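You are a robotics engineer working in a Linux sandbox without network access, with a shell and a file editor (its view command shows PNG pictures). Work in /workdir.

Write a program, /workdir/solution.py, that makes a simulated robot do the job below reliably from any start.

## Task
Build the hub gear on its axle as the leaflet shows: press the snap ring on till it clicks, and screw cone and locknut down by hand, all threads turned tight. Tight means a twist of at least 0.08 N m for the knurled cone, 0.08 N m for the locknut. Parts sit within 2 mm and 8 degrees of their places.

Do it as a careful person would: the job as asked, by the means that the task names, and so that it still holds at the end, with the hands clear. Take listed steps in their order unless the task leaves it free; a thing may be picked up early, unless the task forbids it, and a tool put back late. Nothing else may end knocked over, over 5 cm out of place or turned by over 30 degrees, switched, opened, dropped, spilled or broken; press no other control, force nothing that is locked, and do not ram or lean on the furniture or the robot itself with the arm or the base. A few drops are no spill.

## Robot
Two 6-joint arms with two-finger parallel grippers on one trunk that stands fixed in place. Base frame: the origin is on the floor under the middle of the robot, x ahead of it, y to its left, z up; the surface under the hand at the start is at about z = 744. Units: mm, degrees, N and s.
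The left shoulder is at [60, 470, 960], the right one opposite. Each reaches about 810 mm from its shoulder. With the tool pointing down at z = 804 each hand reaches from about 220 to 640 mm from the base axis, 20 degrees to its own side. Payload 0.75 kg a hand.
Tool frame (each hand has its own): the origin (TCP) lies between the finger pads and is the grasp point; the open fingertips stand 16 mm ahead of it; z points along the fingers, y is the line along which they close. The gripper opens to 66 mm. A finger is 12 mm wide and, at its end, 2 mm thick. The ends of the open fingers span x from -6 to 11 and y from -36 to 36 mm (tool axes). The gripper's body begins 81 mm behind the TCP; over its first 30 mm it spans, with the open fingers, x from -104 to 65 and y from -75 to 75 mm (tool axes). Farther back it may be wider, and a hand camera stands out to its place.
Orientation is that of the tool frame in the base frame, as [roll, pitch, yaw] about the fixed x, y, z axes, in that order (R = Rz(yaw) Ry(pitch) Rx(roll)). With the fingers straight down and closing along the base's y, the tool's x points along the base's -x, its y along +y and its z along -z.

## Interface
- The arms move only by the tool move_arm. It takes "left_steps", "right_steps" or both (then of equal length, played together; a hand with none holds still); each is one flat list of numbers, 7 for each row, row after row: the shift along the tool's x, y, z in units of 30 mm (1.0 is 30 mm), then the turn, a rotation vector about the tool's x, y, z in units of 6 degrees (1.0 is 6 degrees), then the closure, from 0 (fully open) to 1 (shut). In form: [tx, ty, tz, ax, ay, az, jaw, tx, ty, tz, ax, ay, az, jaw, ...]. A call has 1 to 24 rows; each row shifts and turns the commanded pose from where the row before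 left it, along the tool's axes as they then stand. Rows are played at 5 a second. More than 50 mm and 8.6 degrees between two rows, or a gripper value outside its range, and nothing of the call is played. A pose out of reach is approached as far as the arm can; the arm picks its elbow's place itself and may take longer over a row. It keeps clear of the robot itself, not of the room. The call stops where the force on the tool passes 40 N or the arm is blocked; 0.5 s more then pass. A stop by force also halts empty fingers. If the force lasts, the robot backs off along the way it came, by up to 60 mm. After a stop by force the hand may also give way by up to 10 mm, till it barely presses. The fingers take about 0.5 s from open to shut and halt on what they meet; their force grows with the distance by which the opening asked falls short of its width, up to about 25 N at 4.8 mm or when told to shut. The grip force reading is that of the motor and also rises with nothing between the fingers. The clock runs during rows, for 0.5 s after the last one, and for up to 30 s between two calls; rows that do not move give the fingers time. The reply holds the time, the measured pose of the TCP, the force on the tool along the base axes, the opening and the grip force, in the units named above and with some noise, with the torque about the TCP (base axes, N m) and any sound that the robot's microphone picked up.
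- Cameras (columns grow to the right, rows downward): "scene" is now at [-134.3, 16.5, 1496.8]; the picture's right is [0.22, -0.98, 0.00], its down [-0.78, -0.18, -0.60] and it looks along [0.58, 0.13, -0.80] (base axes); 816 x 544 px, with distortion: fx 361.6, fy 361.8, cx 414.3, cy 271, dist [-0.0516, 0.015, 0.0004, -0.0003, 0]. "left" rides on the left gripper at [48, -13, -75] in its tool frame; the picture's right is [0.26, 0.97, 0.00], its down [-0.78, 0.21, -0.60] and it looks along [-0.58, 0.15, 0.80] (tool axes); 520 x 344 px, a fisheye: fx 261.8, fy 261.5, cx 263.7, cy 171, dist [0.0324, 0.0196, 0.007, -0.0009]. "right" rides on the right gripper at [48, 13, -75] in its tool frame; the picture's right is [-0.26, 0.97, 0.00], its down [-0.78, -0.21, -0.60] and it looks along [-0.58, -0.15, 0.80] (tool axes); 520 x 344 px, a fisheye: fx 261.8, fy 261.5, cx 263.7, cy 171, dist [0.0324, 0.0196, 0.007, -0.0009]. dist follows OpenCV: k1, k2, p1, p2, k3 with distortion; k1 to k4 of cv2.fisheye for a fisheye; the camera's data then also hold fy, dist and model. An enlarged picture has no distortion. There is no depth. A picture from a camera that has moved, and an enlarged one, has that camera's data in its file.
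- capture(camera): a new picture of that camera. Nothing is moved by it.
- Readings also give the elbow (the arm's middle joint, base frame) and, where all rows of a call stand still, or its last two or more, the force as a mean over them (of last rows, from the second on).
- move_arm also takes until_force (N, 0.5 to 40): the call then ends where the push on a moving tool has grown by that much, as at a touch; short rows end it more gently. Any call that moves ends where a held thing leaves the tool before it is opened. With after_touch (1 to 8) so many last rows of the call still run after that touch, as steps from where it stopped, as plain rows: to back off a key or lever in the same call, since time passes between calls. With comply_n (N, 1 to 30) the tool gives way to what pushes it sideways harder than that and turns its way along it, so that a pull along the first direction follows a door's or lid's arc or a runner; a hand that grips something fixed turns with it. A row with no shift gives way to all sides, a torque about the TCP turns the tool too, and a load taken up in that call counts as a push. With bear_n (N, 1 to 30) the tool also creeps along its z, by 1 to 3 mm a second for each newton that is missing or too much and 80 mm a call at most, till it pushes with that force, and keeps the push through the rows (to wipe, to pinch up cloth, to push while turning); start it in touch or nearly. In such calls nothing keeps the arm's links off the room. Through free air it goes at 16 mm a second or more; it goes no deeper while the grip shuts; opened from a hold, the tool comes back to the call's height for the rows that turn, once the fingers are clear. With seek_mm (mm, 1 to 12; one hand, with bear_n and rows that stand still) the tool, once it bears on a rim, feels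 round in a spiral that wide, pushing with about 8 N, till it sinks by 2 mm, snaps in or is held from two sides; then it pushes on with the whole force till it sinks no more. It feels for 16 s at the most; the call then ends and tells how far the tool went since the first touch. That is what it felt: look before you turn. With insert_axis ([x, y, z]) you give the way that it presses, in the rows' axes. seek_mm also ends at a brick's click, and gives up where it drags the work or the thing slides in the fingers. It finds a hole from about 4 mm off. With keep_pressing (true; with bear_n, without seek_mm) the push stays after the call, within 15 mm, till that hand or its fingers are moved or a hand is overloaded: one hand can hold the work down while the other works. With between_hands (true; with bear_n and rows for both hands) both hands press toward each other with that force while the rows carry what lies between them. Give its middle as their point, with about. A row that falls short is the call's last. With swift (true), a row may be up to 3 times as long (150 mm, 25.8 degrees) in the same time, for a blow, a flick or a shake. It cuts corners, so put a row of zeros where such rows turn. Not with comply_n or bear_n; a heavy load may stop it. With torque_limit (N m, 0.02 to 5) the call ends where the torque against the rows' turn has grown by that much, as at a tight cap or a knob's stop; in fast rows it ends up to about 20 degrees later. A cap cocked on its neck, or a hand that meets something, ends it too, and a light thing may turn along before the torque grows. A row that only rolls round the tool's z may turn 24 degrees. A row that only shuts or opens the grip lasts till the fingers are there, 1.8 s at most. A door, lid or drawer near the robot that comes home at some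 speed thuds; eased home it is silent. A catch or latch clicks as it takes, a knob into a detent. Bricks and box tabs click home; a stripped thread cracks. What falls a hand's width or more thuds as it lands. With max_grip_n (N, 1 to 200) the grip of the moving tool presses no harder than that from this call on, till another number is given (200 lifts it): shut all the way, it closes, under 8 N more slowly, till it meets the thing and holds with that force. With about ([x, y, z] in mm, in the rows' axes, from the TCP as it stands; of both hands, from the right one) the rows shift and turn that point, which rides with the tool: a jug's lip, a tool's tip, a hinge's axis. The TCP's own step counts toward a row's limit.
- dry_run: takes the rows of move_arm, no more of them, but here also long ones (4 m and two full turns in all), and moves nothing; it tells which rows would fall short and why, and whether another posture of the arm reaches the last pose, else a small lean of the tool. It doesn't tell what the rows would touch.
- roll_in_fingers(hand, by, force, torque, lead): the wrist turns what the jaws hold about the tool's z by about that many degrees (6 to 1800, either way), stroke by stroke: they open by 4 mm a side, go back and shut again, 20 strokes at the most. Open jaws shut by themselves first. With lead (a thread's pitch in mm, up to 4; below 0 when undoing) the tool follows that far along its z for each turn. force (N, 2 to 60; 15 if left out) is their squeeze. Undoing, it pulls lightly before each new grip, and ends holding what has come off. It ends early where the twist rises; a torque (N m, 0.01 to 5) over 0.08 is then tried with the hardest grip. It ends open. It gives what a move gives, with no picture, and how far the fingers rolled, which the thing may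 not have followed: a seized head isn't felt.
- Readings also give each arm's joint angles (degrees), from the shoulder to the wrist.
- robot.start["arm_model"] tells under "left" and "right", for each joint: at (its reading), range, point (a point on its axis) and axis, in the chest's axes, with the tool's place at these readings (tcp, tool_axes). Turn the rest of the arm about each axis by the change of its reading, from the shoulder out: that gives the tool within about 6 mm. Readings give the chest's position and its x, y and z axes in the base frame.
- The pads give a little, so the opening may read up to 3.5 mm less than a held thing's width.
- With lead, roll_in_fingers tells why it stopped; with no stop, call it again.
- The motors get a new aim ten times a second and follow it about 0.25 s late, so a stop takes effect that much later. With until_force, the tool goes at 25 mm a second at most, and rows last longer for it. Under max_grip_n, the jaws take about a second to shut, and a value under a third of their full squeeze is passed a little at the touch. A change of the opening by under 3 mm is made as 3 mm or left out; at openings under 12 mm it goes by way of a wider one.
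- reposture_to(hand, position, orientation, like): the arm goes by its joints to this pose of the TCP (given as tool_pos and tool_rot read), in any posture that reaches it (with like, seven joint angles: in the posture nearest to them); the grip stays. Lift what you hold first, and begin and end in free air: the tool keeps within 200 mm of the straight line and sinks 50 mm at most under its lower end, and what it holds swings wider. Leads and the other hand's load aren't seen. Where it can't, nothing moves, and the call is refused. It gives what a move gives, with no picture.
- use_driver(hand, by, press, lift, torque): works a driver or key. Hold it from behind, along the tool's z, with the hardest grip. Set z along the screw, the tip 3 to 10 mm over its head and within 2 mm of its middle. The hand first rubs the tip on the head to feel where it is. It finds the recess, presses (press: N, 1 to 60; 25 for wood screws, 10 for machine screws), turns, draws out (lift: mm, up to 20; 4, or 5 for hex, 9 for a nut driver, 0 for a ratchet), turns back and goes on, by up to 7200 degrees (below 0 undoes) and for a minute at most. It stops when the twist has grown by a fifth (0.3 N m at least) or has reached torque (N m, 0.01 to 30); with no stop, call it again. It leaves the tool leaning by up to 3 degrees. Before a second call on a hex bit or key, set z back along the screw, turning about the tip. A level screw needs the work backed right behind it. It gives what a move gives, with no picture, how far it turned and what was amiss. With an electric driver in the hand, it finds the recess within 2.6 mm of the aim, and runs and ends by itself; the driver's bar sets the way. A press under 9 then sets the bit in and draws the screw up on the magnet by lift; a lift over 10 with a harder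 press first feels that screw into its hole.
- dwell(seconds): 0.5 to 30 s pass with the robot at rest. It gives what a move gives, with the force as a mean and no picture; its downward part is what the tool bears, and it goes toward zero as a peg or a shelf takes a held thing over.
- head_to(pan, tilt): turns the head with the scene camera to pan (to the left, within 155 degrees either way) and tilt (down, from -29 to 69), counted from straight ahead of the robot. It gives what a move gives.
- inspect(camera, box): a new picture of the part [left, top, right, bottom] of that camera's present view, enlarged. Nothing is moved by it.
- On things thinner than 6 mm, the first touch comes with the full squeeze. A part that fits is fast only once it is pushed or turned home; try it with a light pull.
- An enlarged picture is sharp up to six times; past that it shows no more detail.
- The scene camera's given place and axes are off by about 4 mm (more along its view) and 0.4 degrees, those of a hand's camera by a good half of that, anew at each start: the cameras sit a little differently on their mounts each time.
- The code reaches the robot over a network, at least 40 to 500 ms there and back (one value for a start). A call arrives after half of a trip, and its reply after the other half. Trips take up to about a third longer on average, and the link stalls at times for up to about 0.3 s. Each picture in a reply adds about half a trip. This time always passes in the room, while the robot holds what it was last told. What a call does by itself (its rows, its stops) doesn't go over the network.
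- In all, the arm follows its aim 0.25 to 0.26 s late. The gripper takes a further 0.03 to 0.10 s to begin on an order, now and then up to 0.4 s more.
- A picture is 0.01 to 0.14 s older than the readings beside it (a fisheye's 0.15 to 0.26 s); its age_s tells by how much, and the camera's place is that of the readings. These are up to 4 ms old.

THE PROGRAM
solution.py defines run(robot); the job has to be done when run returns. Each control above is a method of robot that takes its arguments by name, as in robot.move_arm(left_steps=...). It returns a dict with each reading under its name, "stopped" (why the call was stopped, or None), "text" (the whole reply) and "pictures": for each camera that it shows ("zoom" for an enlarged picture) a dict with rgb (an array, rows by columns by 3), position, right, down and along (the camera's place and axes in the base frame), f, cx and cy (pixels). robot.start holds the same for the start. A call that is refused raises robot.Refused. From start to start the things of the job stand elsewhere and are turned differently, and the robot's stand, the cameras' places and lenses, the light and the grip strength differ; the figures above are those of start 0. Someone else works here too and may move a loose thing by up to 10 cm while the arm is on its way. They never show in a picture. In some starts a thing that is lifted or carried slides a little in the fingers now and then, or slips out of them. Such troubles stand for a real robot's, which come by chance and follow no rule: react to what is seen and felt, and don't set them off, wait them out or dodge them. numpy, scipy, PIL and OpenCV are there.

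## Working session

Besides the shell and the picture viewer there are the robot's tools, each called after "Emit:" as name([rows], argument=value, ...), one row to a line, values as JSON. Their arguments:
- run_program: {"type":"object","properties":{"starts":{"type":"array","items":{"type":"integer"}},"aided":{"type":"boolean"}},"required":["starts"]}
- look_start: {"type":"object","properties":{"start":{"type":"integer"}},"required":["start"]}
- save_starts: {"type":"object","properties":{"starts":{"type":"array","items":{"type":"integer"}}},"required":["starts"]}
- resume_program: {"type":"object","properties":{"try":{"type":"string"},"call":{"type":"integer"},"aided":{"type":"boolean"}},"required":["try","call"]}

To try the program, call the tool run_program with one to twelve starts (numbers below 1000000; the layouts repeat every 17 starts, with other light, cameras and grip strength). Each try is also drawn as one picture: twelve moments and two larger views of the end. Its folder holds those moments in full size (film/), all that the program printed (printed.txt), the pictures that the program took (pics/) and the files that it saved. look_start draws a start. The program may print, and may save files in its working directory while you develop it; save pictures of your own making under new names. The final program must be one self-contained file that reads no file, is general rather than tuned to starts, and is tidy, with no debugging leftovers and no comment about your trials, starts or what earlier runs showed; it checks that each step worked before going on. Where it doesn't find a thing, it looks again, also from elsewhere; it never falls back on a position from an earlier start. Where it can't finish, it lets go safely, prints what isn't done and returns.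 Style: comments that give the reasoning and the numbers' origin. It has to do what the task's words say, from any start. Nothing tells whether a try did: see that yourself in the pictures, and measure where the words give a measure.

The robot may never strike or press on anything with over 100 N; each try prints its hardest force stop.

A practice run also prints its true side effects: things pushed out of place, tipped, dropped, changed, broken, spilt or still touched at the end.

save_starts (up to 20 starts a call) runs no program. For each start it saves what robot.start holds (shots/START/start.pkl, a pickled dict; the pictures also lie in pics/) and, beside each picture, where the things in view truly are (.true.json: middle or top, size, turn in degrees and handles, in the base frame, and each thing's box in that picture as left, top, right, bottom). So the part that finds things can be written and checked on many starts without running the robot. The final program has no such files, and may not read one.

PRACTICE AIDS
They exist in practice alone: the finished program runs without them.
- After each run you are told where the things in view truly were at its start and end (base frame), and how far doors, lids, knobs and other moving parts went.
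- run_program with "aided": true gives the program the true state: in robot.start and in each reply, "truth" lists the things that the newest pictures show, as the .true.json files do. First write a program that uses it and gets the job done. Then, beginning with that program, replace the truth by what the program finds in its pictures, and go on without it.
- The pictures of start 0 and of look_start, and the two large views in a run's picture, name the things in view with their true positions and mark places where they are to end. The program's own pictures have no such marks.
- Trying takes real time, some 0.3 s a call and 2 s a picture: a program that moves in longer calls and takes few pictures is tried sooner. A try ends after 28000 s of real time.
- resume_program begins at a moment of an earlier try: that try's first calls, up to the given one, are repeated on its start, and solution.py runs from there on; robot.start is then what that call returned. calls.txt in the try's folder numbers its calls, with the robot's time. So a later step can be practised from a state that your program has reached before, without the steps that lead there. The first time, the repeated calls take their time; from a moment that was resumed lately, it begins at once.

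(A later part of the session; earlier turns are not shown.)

```bash
cd /workdir; cat src/50_calibration.py src/55_finding.py src/60_bench.py
```

```text
# ---------------------------------------------------------------------------------------------
# Calibration. The hands lie degrees from where they are read. Views of the axle stand from several
# postures give each arm's joint offsets; a view of its own fingers gives the camera's mount.
# ---------------------------------------------------------------------------------------------

TABLE = 744.0
# The spreads that the robot's description gives for offsets, flex and camera mount.
ERROR_SPREAD = np.array([2, 2, 2, 4, 3, 5, 0.5, 0.5, 0.4, 2.5, 2.5, 2.5, 0.3, 0.3, 0.3])


def hand_rotation(bearing, tilt, roll=0.0, sideways=0.0):
    """Fingers down, then swung by tilt toward the bearing. With no roll the camera trails."""
    return rot_z(bearing) @ rot([sideways, 0, 0]) @ rot_y(180 - tilt) @ rot_z(roll)


def viewpoint(arm, R, point, distance):
    """The tool pose from which the camera sees a point between the fingertips, so far away."""
    eye = arm.mount()[:3, 3]
    return pose(point - R @ (eye + distance * unit(PADS - eye)), R)


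class Calibration:
    """Both arms' errors and the axle's pose, fitted to all that the hand cameras have seen."""

    def __init__(self, arms, axle):
        self.arms, self.axle, self.first_guess = arms, axle, axle
        self.stands, self.fingers = [], []

    def solve(self):
        middle = pose([0, 0, 50])

        def split(x):
            return {arm: x[15 * k:15 * k + 15] for k, arm in enumerate(self.arms)}, pose(x[30:33], rot_z(x[33]))

        def misfit(x):
            errors, axle = split(x)
            parts = [e / ERROR_SPREAD for e in errors.values()]
            parts.append(pose_step(axle, self.first_guess)[[0, 1, 2, 5]] / [6, 6, 1, 1])
            for arm, q, seen in self.stands:
                T = arm.true_pose(q, errors[arm]) @ arm.mount(errors[arm]) @ seen
                parts.append(pose_step(T @ middle, axle @ middle) / [0.25, 0.25, 0.25, 0.12, 0.12, 0.12])
            for arm, seen in self.fingers:
                T = arm.mount(errors[arm]) @ seen
                parts.append(pose_step(T @ pose(PADS), pose(PADS)) / [0.25, 0.25, 0.25, 0.5, 0.5, 0.5])
            return np.concatenate(parts)

        start = np.concatenate([arm.errors for arm in self.arms] + [self.axle[:3, 3], [yaw_of(self.axle)]])
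        result = least_squares(misfit, start, loss="soft_l1", f_scale=2.0, max_nfev=25)
        errors, self.axle = split(result.x)
        for arm in self.arms:
            arm.errors = errors[arm]
        self.left = misfit(result.x)[34:]  #dbg

    def see_fingers(self, arm):
        shape = fingers_shape(arm.width)
        view = arm.look(apply(arm.tool, [[3, -38, 16], [3, 38, 16], [0, -38, -12], [0, 38, -12]]), 8)
        guesses = [shifted(arm.tool, depth * view.camera[:3, 2]) for depth in (-6, -4, -2, 0, 2, 4, 6)]
        _, T = slide(view, shape, guesses, 8, shrink=3)
        fit = refine([(view, ())], shape, T, spread(3, 0.3, 0.3), arm.tool, reaches=(10, 8, 5, 3, 2, 2))
        show('fingers', view, [(shape, fit.T)], f'{fit.share:.2f}')  #dbg
        if fit.share > 0.55:
            self.fingers.append((arm, inverse(view.camera) @ fit.T))
        return fit.share > 0.55

    def see_stand(self, arm):
        known = sum(a is arm for a, _, _ in self.stands)
        doubt = (40, 20, 12)[min(known, 2)]
        corners = [[x, y, 0] for x, y in rectangle(32, 32)] + [[0, 0, AXLE_TOP]]
        view = arm.look(apply(self.axle, corners), doubt * 0.7)
        if view is None:
            return False
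        hiders = [arm.fingers(2.0)]
        eye, middle = view.camera[:3, 3], apply(self.axle, [0, 0, 20])
        line = unit(middle - eye)
        guesses = [turned(shifted(self.axle, depth * line), angle * line, eye)
                   for depth in ((-14, -7, 0, 7, 14) if known < 2 else (-5, 0, 5))
                   for angle in ((-9, -6, -3, 0, 3, 6, 9) if known < 2 else (-2, 0, 2))]
        _, T = slide(view, AXLE, guesses, doubt, tags=[PLATE], shrink=3)
        T = refine([(view, hiders)], AXLE, T, spread(20, 4, 4), tags=[PLATE], reaches=(10, 8, 6, 4, 3)).T
        fit = refine([(view, hiders)], AXLE, T, spread(20, 4, 4), reaches=(8, 6, 4, 3, 2, 2))
        show('stand', view, [(AXLE, fit.T, hiders)], f'{fit.share:.2f}')  #dbg
        good = fit.share > 0.45 and fit.count > 100
        if good:
            self.stands.append((arm, view.q, inverse(view.camera) @ fit.T))
        return good

    def viewpoints(self, arm):
        """Postures that differ much in all three wrist joints, since these carry the largest errors."""
        point = apply(self.axle, [0, 0, 55])
        bearing = heading(point - SHOULDERS[arm.side])
        for tilt, roll, sideways in ((10, 0, 0), (0, 60, 0), (22, 35, 20), (30, 0, 0), (22, -35, -20), (0, -60, 0),
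                                     (-8, 0, 0), (15, -30, 20), (15, 30, -20)):
            for more in range(0, 50, 5):
                T = viewpoint(arm, hand_rotation(bearing, tilt + more, roll, sideways), point, 230 + more)
                T[2, 3] = max(T[2, 3], TABLE + AXLE_TOP + 50)
                if arm.room(T) > 3:
                    yield T
                    break


# ---------------------------------------------------------------------------------------------
# Finding things. Colour says where a thing might be; its edges decide whether it is there.
# ---------------------------------------------------------------------------------------------

# Log ratios red/green and green/blue, and log brightness, all relative to the mat, so that the
# light and the camera's cast drop out: mean and spread, measured on the kit.
TONES = {"mat": ((0, 0, -0.15), (0.06, 0.09, 0.35)), "steel": ((-0.2, -0.26, 0.3), (0.07, 0.09, 0.35)),
         "black": ((-0.19, -0.29, -1.1), (0.13, 0.17, 0.4)), "blue": ((-0.6, -0.65, -0.4), (0.2, 0.2, 0.5)),
         "brass": ((0, 0.6, 0), (0.12, 0.3, 0.45)), "bronze": ((0.35, 0.55, -0.25), (0.14, 0.3, 0.4))}


def level_grid(frame, xs, ys, z, step):
    x, y = np.meshgrid(np.arange(*xs, step), np.arange(*ys, step), indexing="ij")
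    return apply(frame, np.stack([x, y, 0 * x + z], -1))


def tone_maps(view, axle):
    """For each tone, how likely each pixel of a wide view is to have it."""
    pixels = view.project(level_grid(axle, *MAT, 0, 4).reshape(-1, 3))
    pixels = pixels[view.inside(pixels)]
    if len(pixels) < 50:
        return None
    rgb = cv2.GaussianBlur(view.rgb, (0, 0), 1.0) + 6
    colours = view.sample(pixels, rgb)
    brown = colours[(colours[:, 0] > 1.1 * colours[:, 1]) & (colours[:, 1] > 1.15 * colours[:, 2])]
    if len(brown) < 50:
        return None
    d = np.log(rgb / np.median(brown, 0))
    features = np.dstack([d[..., 0] - d[..., 1], d[..., 1] - d[..., 2], d.mean(2)])
    likes = {name: np.exp(-0.5 * (((features - mean) / scatter) ** 2).sum(2)).astype(np.float32)
             for name, (mean, scatter) in TONES.items()}
    total = sum(likes.values()) + 0.01
    return {name: like / total for name, like in likes.items()}


def find_axle(view):
    """The axle stand is the teal plate that has the bare axle on it and brown mat around it."""
    r, g, b = np.moveaxis(np.log(cv2.GaussianBlur(view.rgb, (0, 0), 1.5) + 6), 2, 0)
    _, _, stats, middles = cv2.connectedComponentsWithStats(((g - r > 0.2) & (b - r > 0.35)).astype(np.uint8))
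    best = (0.45, None)
    for area, middle in zip(stats[1:, cv2.CC_STAT_AREA], middles[1:]):
        point = view.on_level(middle, TABLE)
        if not 600 < area / view.scale(point) ** 2 < 12000:
            continue
        around = view.project([point + polar(65, a) for a in range(0, 360, 10)])
        red, green, _ = np.median(view.sample(around, view.rgb), 0)
        if red > 1.08 * green:
            _, T = slide(view, AXLE, [pose(point, rot_z(a)) for a in range(-40, 41, 4)], 25, shrink=1)
            T[:3, 3] = view.on_level(view.project(T[:3, 3]), TABLE)
            T = refine([(view, ())], AXLE, T, spread(10, 0.3, 4, 0.01), reaches=(3, 2, 2)).T
            score = agreement(view, AXLE, T)
            if score > best[0]:
                best = (score, pose(T[:3, 3], rot_z(yaw_of(T))))
    return best[1]


def resting_poses(kind, point, axle, doubt):
    """The ways in which a part can rest near a point: on the mat, on its peg, or leaning on a peg."""
    poses = [pose([point[0], point[1], axle[2, 3]])]
    for owner, x, y, radius, seat, _, _ in PEGS:
        peg = apply(axle, [x, y, 0])
        way = poses[0][:3, 3] - peg
        if owner is kind and norm(way) < doubt + 8:
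            poses.append(shifted(poses[0], seat * UP))
        if radius - doubt < norm(way) < radius + kind.radius + doubt and kind not in (PIN, PAWL_KIND):
            lean = min(math.atan2(seat, norm(way) - radius + kind.radius) / DEG, 25)
            poses.append(turned(poses[0], lean * np.cross(UP, unit(way)), poses[0][:3, 3] + kind.radius * unit(way)))
    return poses


def can_rest(kind, T, axle):
    """A part that lies level is either centred on its peg or clear of all pegs."""
    on_peg, through_peg = False, False
    for owner, x, y, radius, seat, _, _ in PEGS:
        way = T[:3, 3] - apply(axle, [x, y, 0])
        on_peg |= owner is kind and norm(way[:2]) < 4
        through_peg |= norm(way[:2]) < radius + 0.4 * kind.radius
    return lean_of(T) > 4 or (on_peg if T[2, 3] > axle[2, 3] + 2.5 else not through_peg)


def yawed(kind, poses, step=1.5):
    """Each of the poses in so many yaws that the part's rim moves by about `step` mm between them."""
    count = max(1, round(kind.period * DEG * kind.radius / step))
    return [T @ pose(rotation=rot_z(k * kind.period / count)) for T in poses for k in range(count)]


def ring_filter(inner, outer):
    """Responds with 1 to a ring of one tone whose hole and surroundings have other tones."""
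    r = np.hypot(*np.mgrid[-1:1:(2 * int(outer + 6) + 1) * 1j, -1:1:(2 * int(outer + 6) + 1) * 1j]) * int(outer + 6)
    ring, rest = (r >= inner) & (r <= outer), ((r > outer + 2.5) & (r < outer + 6)) | (r < inner - 3)
    return (ring / ring.sum() - rest / rest.sum()).astype(np.float32)


def spot(view, axle, kinds, hiders=()):
    """Candidates for parts of these kinds in a wide view, as (merit, kind, pose)."""
    tones, found = tone_maps(view, axle), []
    if tones is None:
        return found
    shrink = max(1, round(view.scale(view.on_level(view.size / 2, TABLE)) / 2.5))
    for kind in kinds:
        inner, outer, z = kind.face
        grid = level_grid(axle, *(np.add(span, (-50, 50)) for span in MAT), z + 3, 1.0)
        pixels = view.project(grid)
        top = view.sample(pixels, tones[kind.tone])[..., 0] * view.inside(pixels, 0)
        response = cv2.filter2D(top, -1, ring_filter(inner, outer), borderType=cv2.BORDER_CONSTANT)
        response *= view.inside(pixels, 0.8 * outer * view.scale(axle[:3, 3]))
        for _ in range(12 if kind is PIN else kind.count + 3):
            cell = np.unravel_index(response.argmax(), response.shape)
            colour = float(response[cell])
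            if colour < 0.2:
                break
            cv2.circle(response, (int(cell[1]), int(cell[0])), int(outer + 4), 0, -1)
            T = locate(view, kind, view.on_level(pixels[cell], axle[2, 3] + z), axle, hiders, 5, shrink)
            found.append((agreement(view, kind.shape, T, hiders) + 0.4 * colour, kind, T))
    return found


def locate(view, kind, point, axle, hiders, doubt, shrink):
    """The best pose of a part that rests within `doubt` mm of a point."""
    best = (-1.0, pose(point))
    for rest in resting_poses(kind, point, axle, doubt):
        _, T = slide(view, kind.shape, yawed(kind, [rest], 2.5), doubt, hiders, shrink=shrink)
        T[:3, 3] = view.on_level(view.project(T[:3, 3]), rest[2, 3])
        flat = lean_of(rest) < 1
        T = refine([(view, hiders)], kind.shape, T, spread(3, 1 if flat else 4, 8, 0.5 if flat else 1),
                   reaches=np.array([3, 2, 1.5]) * shrink).T
        score = agreement(view, kind.shape, T, hiders) - 0.2 * (not can_rest(kind, T, axle))
        if score > best[0]:
            best = (score, T)
    return best[1]


# ---------------------------------------------------------------------------------------------
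# The bench as it is known, and the choice of grips that keep the hand clear of all that is on it.
# ---------------------------------------------------------------------------------------------

TILTS = np.array([-20, -10, -4, 2, 8, 14, 20, 26, 32, 38, 45])
PLATFORM = (180, 838)  # the front edge (x) and top (z) of the plate that the arms stand on
AXLE_POSTS = [(0, 0, 44, 5), (0, 0, 22.6, 24), (0, 0, 13.1, 25.5), (0, 0, 9.4, 44), (0, 0, 9.1, SUN_TOP),
              (0, 0, AXLE_RADIUS, AXLE_TOP)]


def hand_points(width):
    """Points on the outside of the hand at this opening (tool frame), from its outlines in pictures."""
    points = []
    levels = np.array([(-74, -23, 23, 8, 28), (-48, -27, 33, 6.6, 28), (-30, -19, 23, 4.4, 24), (0, -9, 12.5, 1.2, 10),
                       (16.2, -2.3, 7.7, -0.4, 1.4)])
    for z in (16.2, 14, 11, 8, 4, 0, -5, -10, -16, -23, -30, -39, -48, -60, -72):
        x0, x1, inner, outer = (np.interp(z, levels[:, 0], levels[:, k]) for k in range(1, 5))
        for y in (inner, outer):
            points += [(x, side * (width / 2 + y), z) for x in np.linspace(x0, x1, int((x1 - x0) / 6) + 3) for side in (-1, 1)]
    for xs, ys, z in (((-22, 22), (-77, 77), -75), ((40, 65), (-24, 24), -65), ((65, 65), (-24, 24), -90),
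                      ((-110, -45), (-25, 25), -90), ((-110, -110), (-25, 25), -130)):
        points += [(x, y, z) for x in np.arange(xs[0], xs[1] + 1, 11) for y in np.arange(ys[0], ys[1] + 1, 9.6)]
    return np.array(points)


def opening_for(width, gap=5.0):
    """Below 12 mm the jaws would go by way of a wider opening anyway."""
    return float(np.clip(width + 2 * gap, 14, OPENING))


def grip_pose(kind, grip, tilt):
    """The tool's pose in the part's frame. A tilted finger is put on with its lower corner."""
    bearing, _, point = grip
    R = hand_rotation(bearing, tilt)
    return pose([*point, kind.tip] - R @ (PADS + [np.clip(tilt / 10, -2.5, 2.5), 0, 0]), R)


class Part:
    def __init__(self, kind):
        self.kind, self.T, self.built = kind, None, False


class Bench:
    def __init__(self, axle):
        self.axle = axle
        self.parts = [Part(kind) for kind in KINDS for _ in range(kind.count)]

    def known(self, but=None):
        return [p for p in self.parts if p.T is not None and p is not but]

    def hiders(self, view, point, radius, but=None):
        """The things that may stand between a camera and what lies within a radius of a point."""
        eye = view.camera[:3, 3]

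        def near(middle, size):
            t = np.clip((middle - eye) @ (point - eye) / norm(point - eye) ** 2, 0, 1)
            return norm(eye + t * (point - eye) - middle) < size + radius

        things = [(p.kind.shape, p.T, 0.3) for p in self.known(but) if near(p.T[:3, 3], p.kind.radius + p.kind.height)]
        return things + [(AXLE, self.axle, 0.3)] * bool(near(apply(self.axle, [0, 0, 50]), 75))

    def posts(self, but=None):
        rows = [(*apply(self.axle, [x, y, 0])[:2], r, self.axle[2, 3] + top) for x, y, r, top in AXLE_POSTS]
        for _, x, y, radius, seat, stub, top in PEGS:
            at = apply(self.axle, [x, y, 0])
            rows += [(*at[:2], radius, at[2] + seat), (*at[:2], stub, at[2] + top)]
        for p in self.known(but):
            slope = math.sin(lean_of(p.T) * DEG)
            for x, y, r, top in p.kind.posts:
                at = apply(p.T, [x, y, top / 2])
                rows.append((*at[:2], r + top / 2 * slope + 1.5 * (not p.built), at[2] + top / 2 + r * slope))
        return np.array(rows)

    def clearance(self, points, but=None):
        """For each set of points, its least distance from anything. Grazing a top does less harm than
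        running into a side, and heights are known well, so a mm above a top counts as three."""
        points = np.asarray(points, np.float32)
        local = (points - self.axle[:3, 3]) @ self.axle[:3, :3]
        x, y, z = np.moveaxis(local, -1, 0)
        least = 2 * z + 1
        least = np.minimum(least, (165 + 0.55 * z - x) / 1.15)  # the leaflets lean back by 30 degrees
        least = np.minimum(least, np.maximum(y - MAT[1][0] + 30, z - 25))  # the other kit, to the right
        least = np.minimum(least, np.maximum(points[..., 0] - PLATFORM[0], points[..., 2] - PLATFORM[1]))
        low, high = points.reshape(-1, 3).min(0) - 10, points.reshape(-1, 3).max(0) + 10
        for px, py, r, top in self.posts(but):
            if low[0] - r < px < high[0] + r and low[1] - r < py < high[1] + r and top > low[2]:
                near = points[..., 2] < top + 5
                p = points[near]
                least[near] = np.minimum(least[near], np.maximum(np.hypot(p[:, 0] - px, p[:, 1] - py) - r, 2 * (p[:, 2] - top) + 1))
        return least.min(-1)

    def grip_costs(self, arms, part, T, rise, lifts=(0,), gap=5.0):
        """How bad each (arm, grip, tilt) is for a part that stands at T, and by how much the part
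        has to stay above T for it. The hand has to be able to rise straight up from there."""
        kind = part.kind
        tools = T @ np.array([[grip_pose(kind, grip, tilt) for tilt in TILTS] for grip in kind.grips])
        risen = tools + pose([0, 0, rise]) - np.eye(4)
        rooms = np.array([np.minimum(arm.room(tools), arm.room(risen)) for arm in arms])
        cost, lift = np.full(tools.shape[:2], np.inf), np.zeros(tools.shape[:2])
        widths = np.array([grip[1] for grip in kind.grips])[:, None]
        for width in np.unique(widths):
            use = (rooms.max(0) > 0) & (widths == width)
            if not use.any():
                continue
            hand = np.vstack([hand_points(width), hand_points(opening_for(width, gap))[:140]])
            cloud = hand @ np.swapaxes(tools[use][:, :3, :3], 1, 2) + tools[use][:, None, :3, 3]
            for height in lifts:
                clear = self.clearance(cloud + height * UP, part)
                new = np.where(clear > 1, 5 / np.clip(clear, 1, 10) + 0.25 * height, np.inf)
                lift[use] = np.where(new < cost[use], height, lift[use])
                cost[use] = np.minimum(new, cost[use])
        return np.where(rooms > 0, cost + 8 / (np.clip(rooms, 0, 30) + 3) + ((TILTS - 2) / 30) ** 2, np.inf), lift
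```

```bash
cd /workdir; cat src/70_survey.py src/80_handling.py; cat dev/seq.py dev/x6.py dev/dbg.py
```

```text
# ---------------------------------------------------------------------------------------------
# Moving about and keeping track of the parts.
# ---------------------------------------------------------------------------------------------

CRUISE = TABLE + AXLE_TOP + 22  # nothing that the hand has or holds travels lower than this


class Cell:
    """The robot at the bench: it travels, looks, and knows where the parts are."""

    def __init__(self, robot):
        self.robot = robot
        self.arms = [Arm(robot, side) for side in SHOULDERS]
        self.bench = self.scene = self.scene_fix = None

    def start(self):
        for arm in self.arms:
            arm.jump(arm.rest_pose)
        calibration = Calibration(self.arms, self.seek_axle())
        for arm in self.arms:
            self.bench = Bench(calibration.axle)
            seen = 0
            for k, T in enumerate(calibration.viewpoints(arm)):
                self.travel(arm, T, rest=4)
                if sum(a is arm for a, _ in calibration.fingers) < 1 + (k > 2):
                    calibration.see_fingers(arm)
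                seen += calibration.see_stand(arm)
                calibration.solve()
                if seen == 7:
                    break
            if seen < 4:
                raise Trouble(f"the {arm.side} hand's camera does not make out the axle stand")
            print(arm.side, arm.errors, calibration.axle[:3, 3], np.abs(calibration.left).max())  #dbg
            self.park(arm)
        self.bench = Bench(calibration.axle)
        self.survey()

    def face(self, point):
        way = point - self.robot.start["pictures"]["scene"]["position"]
        reply = self.robot.head_to(pan=heading(way), tilt=min(69, heading([norm(way[:2]), -way[2]])))
        self.scene = reply["pictures"].get("scene") or self.robot.capture(camera="scene")["pictures"]["scene"]
        self.scene_fix = np.eye(4)

    def scene_view(self, points):
        box = box_around(self.scene, self.scene_fix @ camera_pose(self.scene), points, 2)
        picture = self.robot.inspect(camera="scene", box=box)["pictures"]["zoom"]
        return View(picture, self.scene_fix @ camera_pose(picture))

    def seek_axle(self):
        """Look over all of the bench that the arms can reach, the middle first."""
        for y in (0, 300, -300):
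            self.face(np.array([450, y, TABLE]))
            axle = find_axle(self.scene_view([[450 + a, y + b, TABLE] for a, b in rectangle(260, 310)]))
            if axle is not None:
                self.face(axle[:3, 3])
                return axle
        raise Trouble("the axle stand was not found")

    def raised(self, arm, T):
        """The pose over T at cruising height. Where that is too far off, the hand leans outward."""
        points = hand_points(OPENING)
        if arm.part is not None:
            kind = arm.part.kind
            points = np.vstack([points, apply(arm.held, [polar(kind.radius, a) for a in range(0, 360, 45)])])
        out = unit((T[:3, 3] - SHOULDERS[arm.side]) * [1, 1, 0])
        for lean in range(0, 60, 3):
            high = turned(T, lean * np.cross(out, UP), apply(T, PADS))
            high = shifted(high, max(0, CRUISE - apply(high, points)[:, 2].min()) * UP)
            if joints(arm.side, high)[2] > 20:
                return high
        raise Trouble("a pose is out of reach")

    def travel(self, arm, goal, opening=None, rest=2):
        """Up to cruising height, across by the joints, and straight down."""
        first, last = self.raised(arm, arm.wanted), self.raised(arm, goal)
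        path = arm.line(first)
        start, end = path[-1], arm.readings_for(last)
        count = int(max((np.abs(end - start) / [4, 4, 4, 8, 8, 8]).max(), norm(last[:3, 3] - first[:3, 3]) / 35)) + 1
        for k in range(1, count + 1):
            path.append(arm.readings_for(self.raised(arm, arm.true_pose(start + (end - start) * k / count))))
        # The arm cuts corners, so it pauses before it goes down.
        if not arm.go(path + [end] + arm.line(goal, last, 20), opening, rest):
            raise Trouble(f"the {arm.side} arm was stopped on its way")

    def park(self, arm):
        if norm(arm.tool[:3, 3] - arm.rest_pose[:3, 3]) > 30:
            self.travel(arm, arm.rest_pose, rest=0)

    def take(self, arm):
        """Clear the space for this arm."""
        for other in self.arms:
            if other is not arm:
                self.park(other)

    def note(self, found):
        """Give the best of the candidates to the parts whose places are not known."""
        for merit, kind, T in sorted(found, key=lambda f: -f[0]):
            lost = [p for p in self.bench.parts if p.kind is kind and p.T is None]
            middle = apply(T, [0, 0, kind.height / 2])
            taken = any(norm((apply(p.T, [0, 0, p.kind.height / 2]) - middle)[:2]) < 0.8 * (p.kind.radius + kind.radius)
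                        for p in self.bench.known())
            on_stand = np.abs(apply(inverse(self.bench.axle), middle)[:2]).max() < 32
            if lost and merit > (0.93 if kind is PIN else 0.78) and not taken and not on_stand:
                lost[0].T = T
                print(f'   found {kind.name} {merit:.2f}', apply(inverse(self.bench.axle), T[:3, 3]), round(yaw_of(T)), round(lean_of(T)))  #dbg

    def missing(self):
        return [kind for kind in KINDS if any(p.kind is kind and p.T is None for p in self.bench.parts)]

    def survey(self):
        """Find all loose parts anew: from the head, and with the hands where it sees not all."""
        bench = self.bench
        for arm in self.arms:
            self.park(arm)
        for part in bench.parts:
            part.T = part.T if part.built else None
        standing = [(AXLE, bench.axle, 1)] + [(p.kind.shape, p.T, 1) for p in bench.known()]
        view = self.scene_view(apply(bench.axle, [[x, y, z] for x, y in rectangle(50, 50) for z in (0, 110)]))
        _, T = slide(view, AXLE, [bench.axle], 25, standing[1:], shrink=1)
        T = refine([(view, standing[1:])], AXLE, T, spread(8, 0.3, 0.6, 5), bench.axle, reaches=(3, 2, 2)).T
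        self.scene_fix = bench.axle @ inverse(T) @ self.scene_fix
        found = []
        for x, y in rectangle(85, 105):
            view = self.scene_view(apply(bench.axle, [[x - 20 + a, y + b, 5] for a, b in rectangle(122, 142)]))
            found += spot(view, bench.axle, self.missing(), standing)
        self.note(found)
        for x, y in [(x, y) for x in (-150, -20, 100) for y in (0, 130, -130)]:
            if not self.missing():
                break
            point = apply(bench.axle, [x, y, 0])
            arm = min(self.arms, key=lambda a: norm(point - SHOULDERS[a.side]))
            self.take(arm)
            bearing = heading(point - SHOULDERS[arm.side])
            poses = (viewpoint(arm, hand_rotation(bearing, tilt), point, 250) for tilt in range(-20, 45, 5))
            self.travel(arm, next(T for T in poses if arm.room(T) > 2), OPENING)
            view = arm.look([point + polar(105, a) for a in range(0, 360, 45)], 1)
            self.note(spot(view, bench.axle, self.missing(), standing + [arm.fingers(2)]))
            show('search', view, [(p.kind.shape, p.T) for p in bench.known()])  #dbg
        print('   missing', [k.name for k in self.missing()])  #dbg


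# ---------------------------------------------------------------------------------------------
# Picking parts up and putting them in their places.
# ---------------------------------------------------------------------------------------------

class Seat:
    """Where a part belongs: its pose in the frame of its host (None: the axle), the height at which
    it first meets something to slide onto, and from how high it may be let go."""

    def __init__(self, kind, host, local, mouth, drop):
        self.kind, self.host, self.local, self.mouth, self.drop = kind, host, local, mouth, drop


class Plan:
    def __init__(self, cost, arm, part, grip, tilt, seat=None, turn=0.0, lift=0.0):
        self.cost, self.arm, self.part, self.grip, self.tilt = cost, arm, part, grip, tilt
        self.seat, self.turn, self.lift = seat, turn, lift

    @property
    def tool(self):
        return self.part.T @ grip_pose(self.part.kind, self.grip, self.tilt)


class Fitter(Cell):
    def seat_pose(self, seat):
        return (self.bench.axle if seat.host is None else seat.host.T) @ seat.local

    def plan(self, part, seat, only=None):
        """The best way to take a part straight to a seat."""
        kind = part.kind
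        pick, _ = self.bench.grip_costs(self.arms, part, part.T, 40)
        lifts = np.linspace(0, seat.drop, int(seat.drop / 2) + 2)
        place, lift = self.bench.grip_costs(self.arms, part, self.seat_pose(seat), seat.mouth + 12, lifts, 3)
        if only is not None:
            pick = pick + [[[0.6 * (arm is not only.arm) + 0.3 * (grip is not only.grip) + 0.3 * (tilt != only.tilt)
                             for tilt in TILTS] for grip in kind.grips] for arm in self.arms]
        if kind is PAWL_KIND:
            place[:, ::2] = np.inf
        best = Plan(np.inf, None, part, None, None)
        for turn in range(0, 360, kind.turn):
            shift = round(turn / 360 * len(kind.grips))
            total = pick + np.roll(place, -shift, 1)
            a, g, t = np.unravel_index(total.argmin(), total.shape)
            if total[a, g, t] < best.cost:
                best = Plan(total[a, g, t], self.arms[a], part, kind.grips[g], TILTS[t], seat, turn,
                            lift[(g + shift) % len(kind.grips), t])
        return best

    def sight(self, arm, kind, T, margin, but):
        """A close-up of a thing with what may hide it."""
        middle = apply(T, [0, 0, kind.height / 2])
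        view = arm.look(middle, math.hypot(kind.radius, kind.height / 2) + margin)
        if view is None:
            raise Trouble(f"the {kind.name} is out of the camera's view")
        hiders = self.bench.hiders(view, middle, kind.radius, but) + [arm.fingers(0.1 if but is arm.part else 0.8)]
        if arm.part is not None and arm.part is not but:
            hiders.append((arm.part.kind.shape, arm.tool @ arm.held, 0.7))
        return view, hiders

    def pick(self, plan):
        arm, part, kind = plan.arm, plan.part, plan.part.kind
        self.take(arm)
        self.travel(arm, shifted(plan.tool, 40 * UP), OPENING)
        far = self.sight(arm, kind, part.T, 14, part)
        part.T = locate(far[0], kind, part.T[:3, 3], self.bench.axle, far[1], 8, 3)
        loose = spread(3, 3, 6, 0.7 + lean_of(part.T) / 10)
        fit = refine([far], kind.shape, part.T, loose, reaches=(6, 4, 3, 2))
        part.T, score = fit.T, agreement(far[0], kind.shape, fit.T, far[1])
        show('far ' + kind.name, far[0], [(kind.shape, part.T, far[1])], f'{fit.share:.2f} {score:.2f}')  #dbg
        if score < 0.4:
            raise Trouble(f"the {kind.name} is not where it was")
        plan = self.plan(part, plan.seat, plan)
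        print(f'  pick {kind.name} {plan.arm.side} cost {plan.cost:.1f} b {plan.grip[0]:.0f} tilt {plan.tilt} turn {plan.turn} lift {plan.lift:.1f} score {score:.2f}', part.T[:3, 3], round(lean_of(part.T)))  #dbg
        if plan.arm is not arm or norm(pose_step(plan.tool, arm.wanted)[3:]) > 25:
            return self.pick(plan)
        arm.go(arm.line(shifted(plan.tool, (kind.height - kind.tip + 9) * UP), step=15), rest=2)
        near = self.sight(arm, kind, part.T, 5, part)
        _, T = slide(near[0], kind.shape, [part.T], 3, near[1], shrink=2)
        T = refine([near], kind.shape, T, loose, part.T, reaches=(6, 4, 3)).T
        fit = refine([far, near], kind.shape, T, loose, part.T, reaches=(6, 4, 3, 2))
        show('near ' + kind.name, near[0], [(kind.shape, fit.T, near[1])], f'{fit.share:.2f}')  #dbg
        print('    near', pose_step(fit.T, part.T), f'{fit.share:.2f}', np.sqrt(np.diag(fit.cov)))  #dbg
        part.T = fit.T
        arm.opening = opening_for(plan.grip[1])
        short = self.lower(arm, plan.tool, PADS)
        arm.play([], 0, rest=1)
        held = inverse(arm.tool) @ part.T
        print(f'    shut: short {short:.1f} width {arm.width} of {plan.grip[1]}', arm.reply[arm.side + '_finger_force'], pose_step(arm.tool, plan.tool))  #dbg
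        arm.part, arm.held, part.T = part, held, None
        arm.held[1, 3] -= apply(held, [*plan.grip[2], kind.tip])[1]
        arm.go(arm.line(shifted(arm.wanted, 25 * UP), step=8))
        self.see_held(arm)
        return plan

    def see_held(self, arm, height=None):
        """Measure how the part lies in the fingers. Its height is given where it rests on something."""
        kind, before = arm.part.kind, arm.held
        expected = arm.tool @ arm.held
        view, hiders = self.sight(arm, kind, expected, 5, arm.part)
        prior = spread(1.0, 1.2, 4, 0.6)
        if height is not None:
            expected[2, 3], prior = height, spread(1.0, 1.2, 4, 0.3)
        best = (-1, None)
        for T, bonus in ((expected, 0.05), (slide(view, kind.shape, [expected], 4, hiders, shrink=3)[1], 0)):
            fit = refine([(view, hiders)], kind.shape, T, prior, expected, reaches=(12, 8, 5, 3, 2, 2))
            best = max(best, (agreement(view, kind.shape, fit.T, hiders) + bonus, fit), key=lambda b: b[0])
        score, fit = best
        arm.held = inverse(arm.tool) @ fit.T
        show('held ' + kind.name, view, [(kind.shape, fit.T, hiders)], f'{fit.share:.2f} {score:.2f}')  #dbg
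        print('    held', pose_step(arm.held, before), f'{fit.share:.2f} {score:.2f} w {arm.width}', np.sqrt(np.diag(fit.cov)))  #dbg
        if score < 0.3:
            raise Trouble(f"the {kind.name} is not in the hand")

    def lower(self, arm, goal, point, mouth=0.0, force=0.0, beyond=0.0):
        """Bring a point of the tool straight down to where it is in the goal pose, in steps that get
        short near the goal and near the mouth, a height at which a part has to find its way in.
        Where the soft arm falls behind, it pushes with up to so many newtons.
        Returns how far above the goal the point stays."""
        def above():
            return (apply(arm.tool, point) - apply(goal, point))[2]

        height, push, aims = (apply(arm.wanted, point) - apply(goal, point))[2], 0.0, 0
        arm.anchor, miss = None, np.zeros(3)
        trace = []  #dbg
        while True:
            lag, free = above() - height, height > mouth + 0.5
            if lag > (3.5 if free else 1.3) or (push and lag > 0.3):
                push += 1.5 + push / 3
                if push > force:
                    break
            elif height <= -beyond:
                break
            elif free and height < mouth + 2.6 and norm(miss[:2]) > 0.3 and aims < 3:
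                aims += 1
            else:
                height, push = min(height, above() + 1), 0.0
                stop = mouth + 2 if height > mouth + 2.6 else 0 if height < mouth - 2.5 else height
                height = max(-beyond, height - np.clip((height - stop) / 2, 1.6, 7))
            miss = arm.nudge(shifted(goal, height * UP), point, np.array([0.45, 0.45, 0.3]) * (height > mouth + 0.5), push)
            trace.append((height, push, *miss))  #dbg
        print(np.array(trace).T.round(1))  #dbg
        return above()

    def see_stand(self, arm):
        """The axle's pose as this arm, in its present posture, reckons it."""
        axle = self.bench.axle
        view = arm.look(apply(axle, [[x, y, 0] for x, y in rectangle(32, 32)] + [[0, 0, 100]]), 3)
        hiders = [(p.kind.shape, p.T, 0.7) for p in self.bench.known() if p.built] + [arm.fingers(1.5)]
        if arm.part is not None:
            hiders.append((arm.part.kind.shape, arm.tool @ arm.held, 0.7))
        fit = refine([(view, hiders)], AXLE, axle, spread(0.8, 0.08, 0.3, 0.4), reaches=(6, 4, 3, 2))
        show('stand', view, [(AXLE, fit.T, hiders)], f'{fit.share:.2f}')  #dbg
        print('    stand', pose_step(fit.T, axle), f'{fit.share:.2f} {fit.count}')  #dbg
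        return fit.T

    def see_built(self, arm, part, prior):
        """The pose of a part that is built in, as this arm reckons it."""
        sight = self.sight(arm, part.kind, part.T, 4, part)
        _, T = slide(sight[0], part.kind.shape, [part.T], 2, sight[1], shrink=2)
        fit = refine([sight], part.kind.shape, T, prior, part.T, reaches=(10, 7, 5, 3, 2, 2))
        show('built ' + part.kind.name, sight[0], [(part.kind.shape, fit.T, sight[1])], f'{fit.share:.2f}')  #dbg
        print('    built', part.kind.name, pose_step(fit.T, part.T), f'{fit.share:.2f}', np.sqrt(np.diag(fit.cov)))  #dbg
        return fit.T

    def aim(self, plan, host=None):
        """The tool pose that has the held part in its seat."""
        arm, kind, seat = plan.arm, plan.part.kind, plan.seat
        T = (self.seat_pose(seat) if host is None else host @ seat.local) @ pose(rotation=rot_z(plan.turn))
        if kind.turn < 10:
            nominal = T @ grip_pose(kind, plan.grip, plan.tilt)
            T = T @ pose(rotation=rot_z(wrap(yaw_of(nominal @ arm.held) - yaw_of(T))))
        return T @ inverse(arm.held)

    def see_seat(self, plan):
        host = plan.seat.host
        if host is None:
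            return self.see_stand(plan.arm)
        host.T = self.see_built(plan.arm, host, spread(0.8, 0.3, 3, 0.4))
        return host.T

    def place(self, plan):
        arm, seat = plan.arm, plan.seat
        self.travel(arm, shifted(self.aim(plan), (seat.mouth + 12) * UP))
        self.see_held(arm)
        for attempt in range(5):
            host = self.see_seat(plan)
            goal = shifted(self.aim(plan, host), plan.lift * UP)
            short = self.lower(arm, goal, arm.held[:3, 3], seat.mouth - plan.lift, 6, 1.5 * (plan.lift == 0))
            print(f'    attempt {attempt}: short {short:.1f}')  #dbg
            if short < 2.5:
                return short
            at_mouth = abs(short + plan.lift - seat.mouth) < 2
            self.see_held(arm, (host @ seat.local)[2, 3] + seat.mouth - 0.3 if at_mouth else None)
            print('    miss', pose_step(arm.tool @ arm.held, self.see_seat(plan) @ seat.local)[:5])  #dbg
            arm.go(arm.line(shifted(self.aim(plan), (seat.mouth + 10) * UP), step=6), rest=2)
        return short

    def release(self, plan):
        arm, part = plan.arm, plan.part
        part.T, part.built = arm.tool @ arm.held, True
        print('    at release', pose_step(part.T, self.seat_pose(plan.seat)), 'z', part.T[2, 3] - self.bench.axle[2, 3])  #dbg
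        arm.play([arm.q])
        arm.play([], opening_for(plan.grip[1], 3), rest=1)
        arm.part = None
        arm.go(arm.line(shifted(arm.wanted, 30 * UP), step=8), rest=2)
        part.T = self.see_built(arm, part, spread(1, 2, 5, 3))
        print('    after', pose_step(part.T, self.seat_pose(plan.seat)), 'z', part.T[2, 3] - self.bench.axle[2, 3])  #dbg


def seats(job,kind):
    built={p.kind:p for p in job.bench.parts if p.built}
    def on_axle(z,drop=2,top=AXLE_TOP): return [Seat(kind,None,pose([0,0,z],rot_z(-90)),top-z,drop)]
    if kind is CAGE: return on_axle(77,4,80) if CARRIER in built else on_axle(29,4,53)
    if kind is CARRIER: return on_axle(35,2,SUN_TOP)
    if kind is BALL_RING: return on_axle(62,2,74)
    if kind is PIN: S=[Seat(kind,built[CARRIER],pose(polar(PIN_CIRCLE,90+120*k,3)),7,4) for k in range(3)]
    elif kind is PLANET: S=[Seat(kind,built[CARRIER],pose(polar(PIN_CIRCLE,90+120*k,10)),13,4) for k in range(3)]
    elif kind is PAWL_KIND: S=[Seat(kind,built[GEAR_RING],pose(rotation=rot_z(a))@pose([0,POCKET_RADIUS,15]),7,2) for a in (0,180)]
    elif kind is SPROCKET: return [Seat(kind,built[DRIVER],pose([0,0,15],rot_z(wrap(-90-yaw_of(built[DRIVER].T)+60,360)//120*120)),7,2)]
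    elif kind in (DUST_RING,SNAP_RING): return [Seat(kind,None,pose([0,0,87 if kind is DUST_RING else 96],rot_z(-90)),10 if kind is DUST_RING else 4,2)]
    else: return on_axle({CARRIER:35,GEAR_RING:45,CLUTCH:62,BALL_RING:62,DRIVER:75,CONE:115,NUT:115}[kind])
    return [s for s in S if not any(p.built and p.kind is kind and norm((p.T[:3,3]-job.seat_pose(s)[:3,3])[:2])<5 for p in job.bench.parts)]
def best(job,kind):
    plans=[job.plan(p,s) for p in job.bench.parts if p.kind is kind and not p.built for s in seats(job,kind)]
    print([round(float(p.cost),1) for p in plans])
    return min(plans,key=lambda p:p.cost)
def do(robot,job,kind,name):
    t0=time.time()
    plan=job.pick(best(job,kind)); checkpoint(robot,(job,plan),name+'_held')
    short=job.place(plan)
    if short>4: 
        job.see_held(plan.arm); raise Trouble('short')
    job.release(plan); checkpoint(robot,job,name); print('t',time.time()-t0)
def run(robot):
    robot=Counted(robot); job=restore(robot,'/workdir/runs/016_start0/ck/carrier.pkl')
    for k,n in ((PIN,'pin1'),(PIN,'pin2'),(PIN,'pin3'),(PLANET,'planet1'),(PLANET,'planet2'),(PLANET,'planet3')): do(robot,job,k,n)
import pickle, os, time
np.set_printoptions(suppress=True,linewidth=200,precision=2)
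LOG=[]
def overlay(view,items,scale=1,gain=1.0):
    im=np.clip(view.rgb[:,:,::-1]*gain,0,255).astype(np.uint8).copy()
    if scale!=1: im=cv2.resize(im,None,fx=scale,fy=scale,interpolation=cv2.INTER_CUBIC)
    cols=[(0,255,0),(255,0,255),(0,255,255),(0,0,255),(255,255,0)]
    for i,it in enumerate(items):
        shape,T=it[:2]; others=it[2] if len(it)>2 else ()
        p,t,_=view.visible(shape,T,others)
        for u,v in view.project(p):
            if abs(u)<5000 and abs(v)<5000: cv2.circle(im,(int(round(((u+.5)*scale-.5)*16)),int(round(((v+.5)*scale-.5)*16))),12,cols[i%5],-1,cv2.LINE_AA,4)
    return im
def grid(ims,cols,w=None):
    if w: ims=[cv2.resize(i,(w,int(w*i.shape[0]/i.shape[1])),interpolation=cv2.INTER_AREA if w<i.shape[1] else cv2.INTER_CUBIC) for i in ims]
    H=max(i.shape[0] for i in ims); W=max(i.shape[1] for i in ims)
    ims=[cv2.copyMakeBorder(i,0,H-i.shape[0],0,W-i.shape[1],0) for i in ims]
    while len(ims)%cols: ims.append(ims[0]*0)
    return np.vstack([np.hstack(ims[i:i+cols]) for i in range(0,len(ims),cols)])
def label(im,s,y=14):
    cv2.putText(im,s,(3,y),0,0.45,(0,0,0),3); cv2.putText(im,s,(3,y),0,0.45,(0,255,255),1); return im
_N=[0]
def show(name,view,items=(),text=''):
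    if view is None or not os.path.exists('pics') and 'runs' not in os.getcwd(): return
    os.makedirs('dbg',exist_ok=True); _N[0]+=1
    cv2.imwrite('dbg/%03d_%s.jpg'%(_N[0],name.replace(' ','-')),label(overlay(view,items,gain=1.15),text,30),[1,88])
    return _N[0]

class Counted:
    """wraps the robot: counts calls so that checkpoints know their call number"""
    def __init__(s,r,n=0): s._r=r; s.n=n; s.start=r.start; s.Refused=r.Refused
    def __getattr__(s,name):
        f=getattr(s._r,name)
        def g(**k):
            s.n+=1; return f(**k)
        return g
class _P(pickle.Pickler):
    def persistent_id(s,o):
        if isinstance(o,Counted): return ('robot',)
        if isinstance(o,Kind): return ('kind',o.name)
        if isinstance(o,type) and o.__name__ in globals() and globals()[o.__name__] is o and o.__module__==Kind.__module__: return ('class',o.__name__)
        if isinstance(o,tuple) and len(o)==3 and isinstance(o[2],tuple):
            for k in KINDS:
                for i,g in enumerate(k.grips):
                    if g is o: return ('grip',k.name,i)
def checkpoint(robot,obj,name):
    os.makedirs('ck',exist_ok=True)
    with open(f'ck/{name}.pkl','wb') as f: _P(f).dump((robot.n,robot.start['pictures'],obj))
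    print(f'== checkpoint {name} call {robot.n}')
def restore(robot,path):
    class U(pickle.Unpickler):
        def persistent_load(s,p):
            if p[0]=='robot': return robot
            if p[0]=='class': return globals()[p[1]]
            k=[k for k in KINDS if k.name==p[1]][0]
            return k if p[0]=='kind' else k.grips[p[2]]
    n,pics,obj=U(open(path,'rb')).load(); robot.n=n; robot.start=dict(robot.start,pictures=pics); return obj
```

```bash
cd /workdir; ls runs; cat runs/018_start0/printed.txt
```

```text
002_start0
003_start0
004_start0
005_start0
006_start0
006_start1
006_start3
007_start0
008_start0
008_start1
008_start3
008_start4
009_start0
010_start0
011_start0
012_start0
013_start0
014_start0
014_start11
014_start14
014_start2
014_start3
014_start7
015_start0
016_start0
017_start0
018_start0
[3.8, 3.9, 3.5, 4.3, 4.2, 3.8, 3.9, 4.0, 3.6]
  pick planet pin left cost 3.5 b 60 tilt -10 turn 270 lift 0.0 score 0.62 [363.45 132.57 746.13] 1
    near [ 0.18  0.09  0.1   0.98 -0.14  0.01] 0.56 [0.04 0.08 0.37 0.15 0.12 6.  ]
[[ 8.7  5.4  3.7  2.1  2.1  2.1  2.1  0.5 -0. ]
 [ 0.   0.   0.   0.   0.   0.   0.   0.   0. ]
 [ 0.5 -0.9 -1.  -1.3  0.5 -0.4  0.   0.4  0.6]
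 [ 0.7  0.3  0.5  0.9 -0.1  0.1  0.2 -1.  -1.2]
 [ 0.8 -0.6 -0.3 -2.  -0.1 -0.1  0.4  1.   0.5]]
    shut: short 0.5 width 4.7 of 6 24.8 [ 0.53 -1.06  0.39 -0.52 -0.35  0.08]
    held [-0.19  0.37  0.05 -0.39  0.02 -0.12] 0.87 0.68 w 4.7 [0.04 0.13 0.36 0.23 0.14 4.  ]
== checkpoint pin1_held call 146
    held [ 0.19 -0.04  0.02  0.08  0.51  0.07] 0.75 0.66 w 4.7 [0.09 0.15 0.36 0.33 0.29 4.  ]
    built planet carrier [-0.97  0.23 -0.6   0.08 -0.18 -0.08] 0.88 [0.03 0.04 0.09 0.25 0.25 0.11]
[[14.3 11.7 10.1  8.5  8.5  8.5  8.5  6.9  5.3  5.3  5.3]
 [ 0.   0.   0.   0.   0.   0.   0.   0.   0.   1.5  3.5]
 [-0.4  0.1 -0.5 -0.4 -0.4 -0.3 -0.3  0.5  0.6  1.1  1.3]
 [-0.8 -0.3  0.2  0.5  0.5  0.5  0.4 -0.6 -0.6 -0.9 -1.2]
 [ 3.   1.  -0.6 -0.4 -0.4 -0.2 -0.1  1.3  2.8  2.6  2.2]]
    attempt 0: short 7.5
    held [-0.54  0.28  0.83 -0.34 -0.22  0.01] 0.86 0.59 w 4.7 [0.29 0.13 0.27 0.33 0.85 4.  ]
    built planet carrier [ 0.6  -0.26  1.11  0.44 -0.22  0.43] 0.83 [0.04 0.05 0.12 0.27 0.26 0.11]
    miss [-0.22 -1.49  5.87 -1.08  0.35]
    built planet carrier [ 0.14  0.57 -0.88 -0.09  0.01 -0.57] 0.93 [0.03 0.04 0.09 0.25 0.25 0.11]
[[13.4 11.2  9.6  8.   8.   8.   8.   6.4  6.4  4.5  2.1  0.5 -1.1 -1.1 -1.1]
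 [ 0.   0.   0.   0.   0.   0.   0.   0.   1.5  0.   0.   0.   0.   1.5  3.5]
 [ 0.7  0.1 -0.4 -0.4 -0.4 -0.8  0.5  1.7  0.3  0.4  0.4  0.3  0.4  0.7  0.7]
 [-0.5 -0.4  0.4 -0.   0.2  0.8 -0.6 -0.7  0.4  0.4  0.1  0.5  0.3  0.  -0.1]
 [ 0.1  0.5 -0.7  0.4  0.2 -0.8  1.1  1.3 -1.3 -1.3 -0.3 -0.2  1.3  1.1  1. ]]
    attempt 1: short -0.1
    at release [  0.68  -0.08  -0.07  -0.09   0.99 -90.  ] z 36.68925924875373
    built planet pin [-2.    0.06  1.35 -0.97  1.62  0.08] 0.64 [0.1  0.43 0.63 1.08 0.31 4.99]
    after [ -1.32  -0.01   1.28  -2.12   1.51 -89.92] z 38.04036593297042
== checkpoint pin1 call 184
t 33.067384481430054
[4.5, 4.4, 4.0, 3.9]
  pick planet pin left cost 3.9 b 294 tilt 14 turn 96 lift 4.0 score 0.69 [279.26 -48.9  746.1 ] 0
    near [-0.14 -0.15 -0.22  0.01  0.06 -0.  ] 0.53 [0.07 0.1  0.2  0.14 0.13 6.  ]
[[ 8.9  5.4  3.7  2.1  2.1  2.1  2.1  0.5 -0. ]
 [ 0.   0.   0.   0.   0.   0.   0.   0.   0. ]
 [-0.4  0.5 -0.4 -1.   0.4  0.2 -0.9 -1.1  1.4]
 [ 1.3 -0.3  1.1  2.2 -0.5 -0.4  0.7  2.2 -0.6]
 [-1.   0.5 -0.2 -1.1 -0.3  0.4 -0.7 -1.9 -1.1]]
    shut: short -1.1 width 4.7 of 6 24.6 [ 0.38 -0.2  -1.33 -0.35 -0.23 -0.25]
    held [ 0.7   0.14 -0.17  0.23 -0.02 -0.1 ] 0.84 0.75 w 4.7 [0.1  0.14 0.24 0.2  0.16 4.  ]
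== checkpoint pin2_held call 200
    held [ 0.01  0.06  0.02 -0.12  0.09  0.02] 0.82 0.72 w 4.7 [0.11 0.12 0.24 0.18 0.17 4.  ]
    built planet carrier [ 0.46 -0.43  0.13 -0.21  0.23 -1.89] 0.94 [0.05 0.05 0.12 0.17 0.17 0.17]
[[ 9.9  6.   4.4  4.4  4.4  2.8  2.8  2.8]
 [ 0.   0.   0.   0.   0.   0.   1.5  3.5]
 [-2.6  0.8  0.1 -0.8  0.2  1.2  0.8  0.8]
 [ 2.5 -0.8 -0.7  0.1  0.1 -1.1 -0.6 -0.6]
 [-3.3  0.6  0.4 -0.8  0.5  1.3  0.9  0.9]]
    attempt 0: short 3.7
    held [-0.17  0.09  0.52 -0.03  0.31  0.02] 0.84 0.76 w 4.7 [0.1  0.11 0.2  0.18 0.16 4.  ]
    built planet carrier [ 0.12  0.24 -0.08 -0.28 -0.02  0.04] 0.95 [0.05 0.05 0.13 0.18 0.17 0.24]
    miss [ 0.37 -1.34  7.3   0.42 -1.18]
    built planet carrier [-0.18  0.   -0.14  0.06  0.11  0.01] 0.96 [0.04 0.05 0.11 0.17 0.17 0.17]
[[ 9.1  6.9  5.1  5.1  5.1  5.1  3.5  1.9  0.3 -0. ]
 [ 0.   0.   0.   0.   0.   0.   0.   0.   0.   0. ]
 [-0.8 -1.1 -0.1  0.9  0.2 -0.2 -0.3  0.2  0.6  0.6]
 [ 0.8  1.2 -0.5 -0.6 -0.5  0.3  0.8  0.5  0.5  0.5]
 [-1.2 -1.2 -1.   2.   1.1 -0.1 -0.1  0.1 -0.2  0.1]]
    attempt 1: short 0.1
    at release [ 0.59  0.46  4.05  0.4  -1.01 96.04] z 41.10905020307871
    built planet pin [-1.6  -0.29 -2.35 -0.6  -0.25 -0.01] 0.91 [0.26 0.32 0.42 0.58 0.46 5.  ]
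    after [-1.01  0.17  1.71 -0.26 -0.69 96.04] z 38.760141666944946
== checkpoint pin2 call 229
t 23.717464685440063
[4.5]
  pick planet pin left cost 4.5 b 300 tilt 20 turn 336 lift 4.0 score 0.76 [362.22 -79.34 746.28] 0
    near [ 0.01  0.2   0.26 -0.12 -0.04  0.  ] 0.63 [0.08 0.09 0.18 0.14 0.13 6.  ]
[]
    shut: short 18.9 width 0.0 of 6 18.3 [ 1.46 -1.09 16.27 -0.22 -0.34  0.04]
    held [-1.72  0.48  0.35 -0.37  0.24  0.14] 0.10 0.13 w 0.0 [0.21 0.26 0.5  0.43 0.41 3.99]
Traceback (most recent call last):
  File "solution.py", line 1624, in run
    for k,n in ((PIN,'pin1'),(PIN,'pin2'),(PIN,'pin3'),(PLANET,'planet1'),(PLANET,'planet2'),(PLANET,'planet3')): do(robot,job,k,n)
                                                                                                                  ~~^^^^^^^^^^^^^^^
  File "solution.py", line 1615, in do
    plan=job.pick(best(job,kind)); checkpoint(robot,(job,plan),name+'_held')
  File "solution.py", line 1417, in pick
    self.see_held(arm)
    ~~~~~~~~~~~~~^^^^^
  File "solution.py", line 1437, in see_held
    raise Trouble(f"the {kind.name} is not in the hand")
<run_path>.Trouble: the planet pin is not in the hand
```

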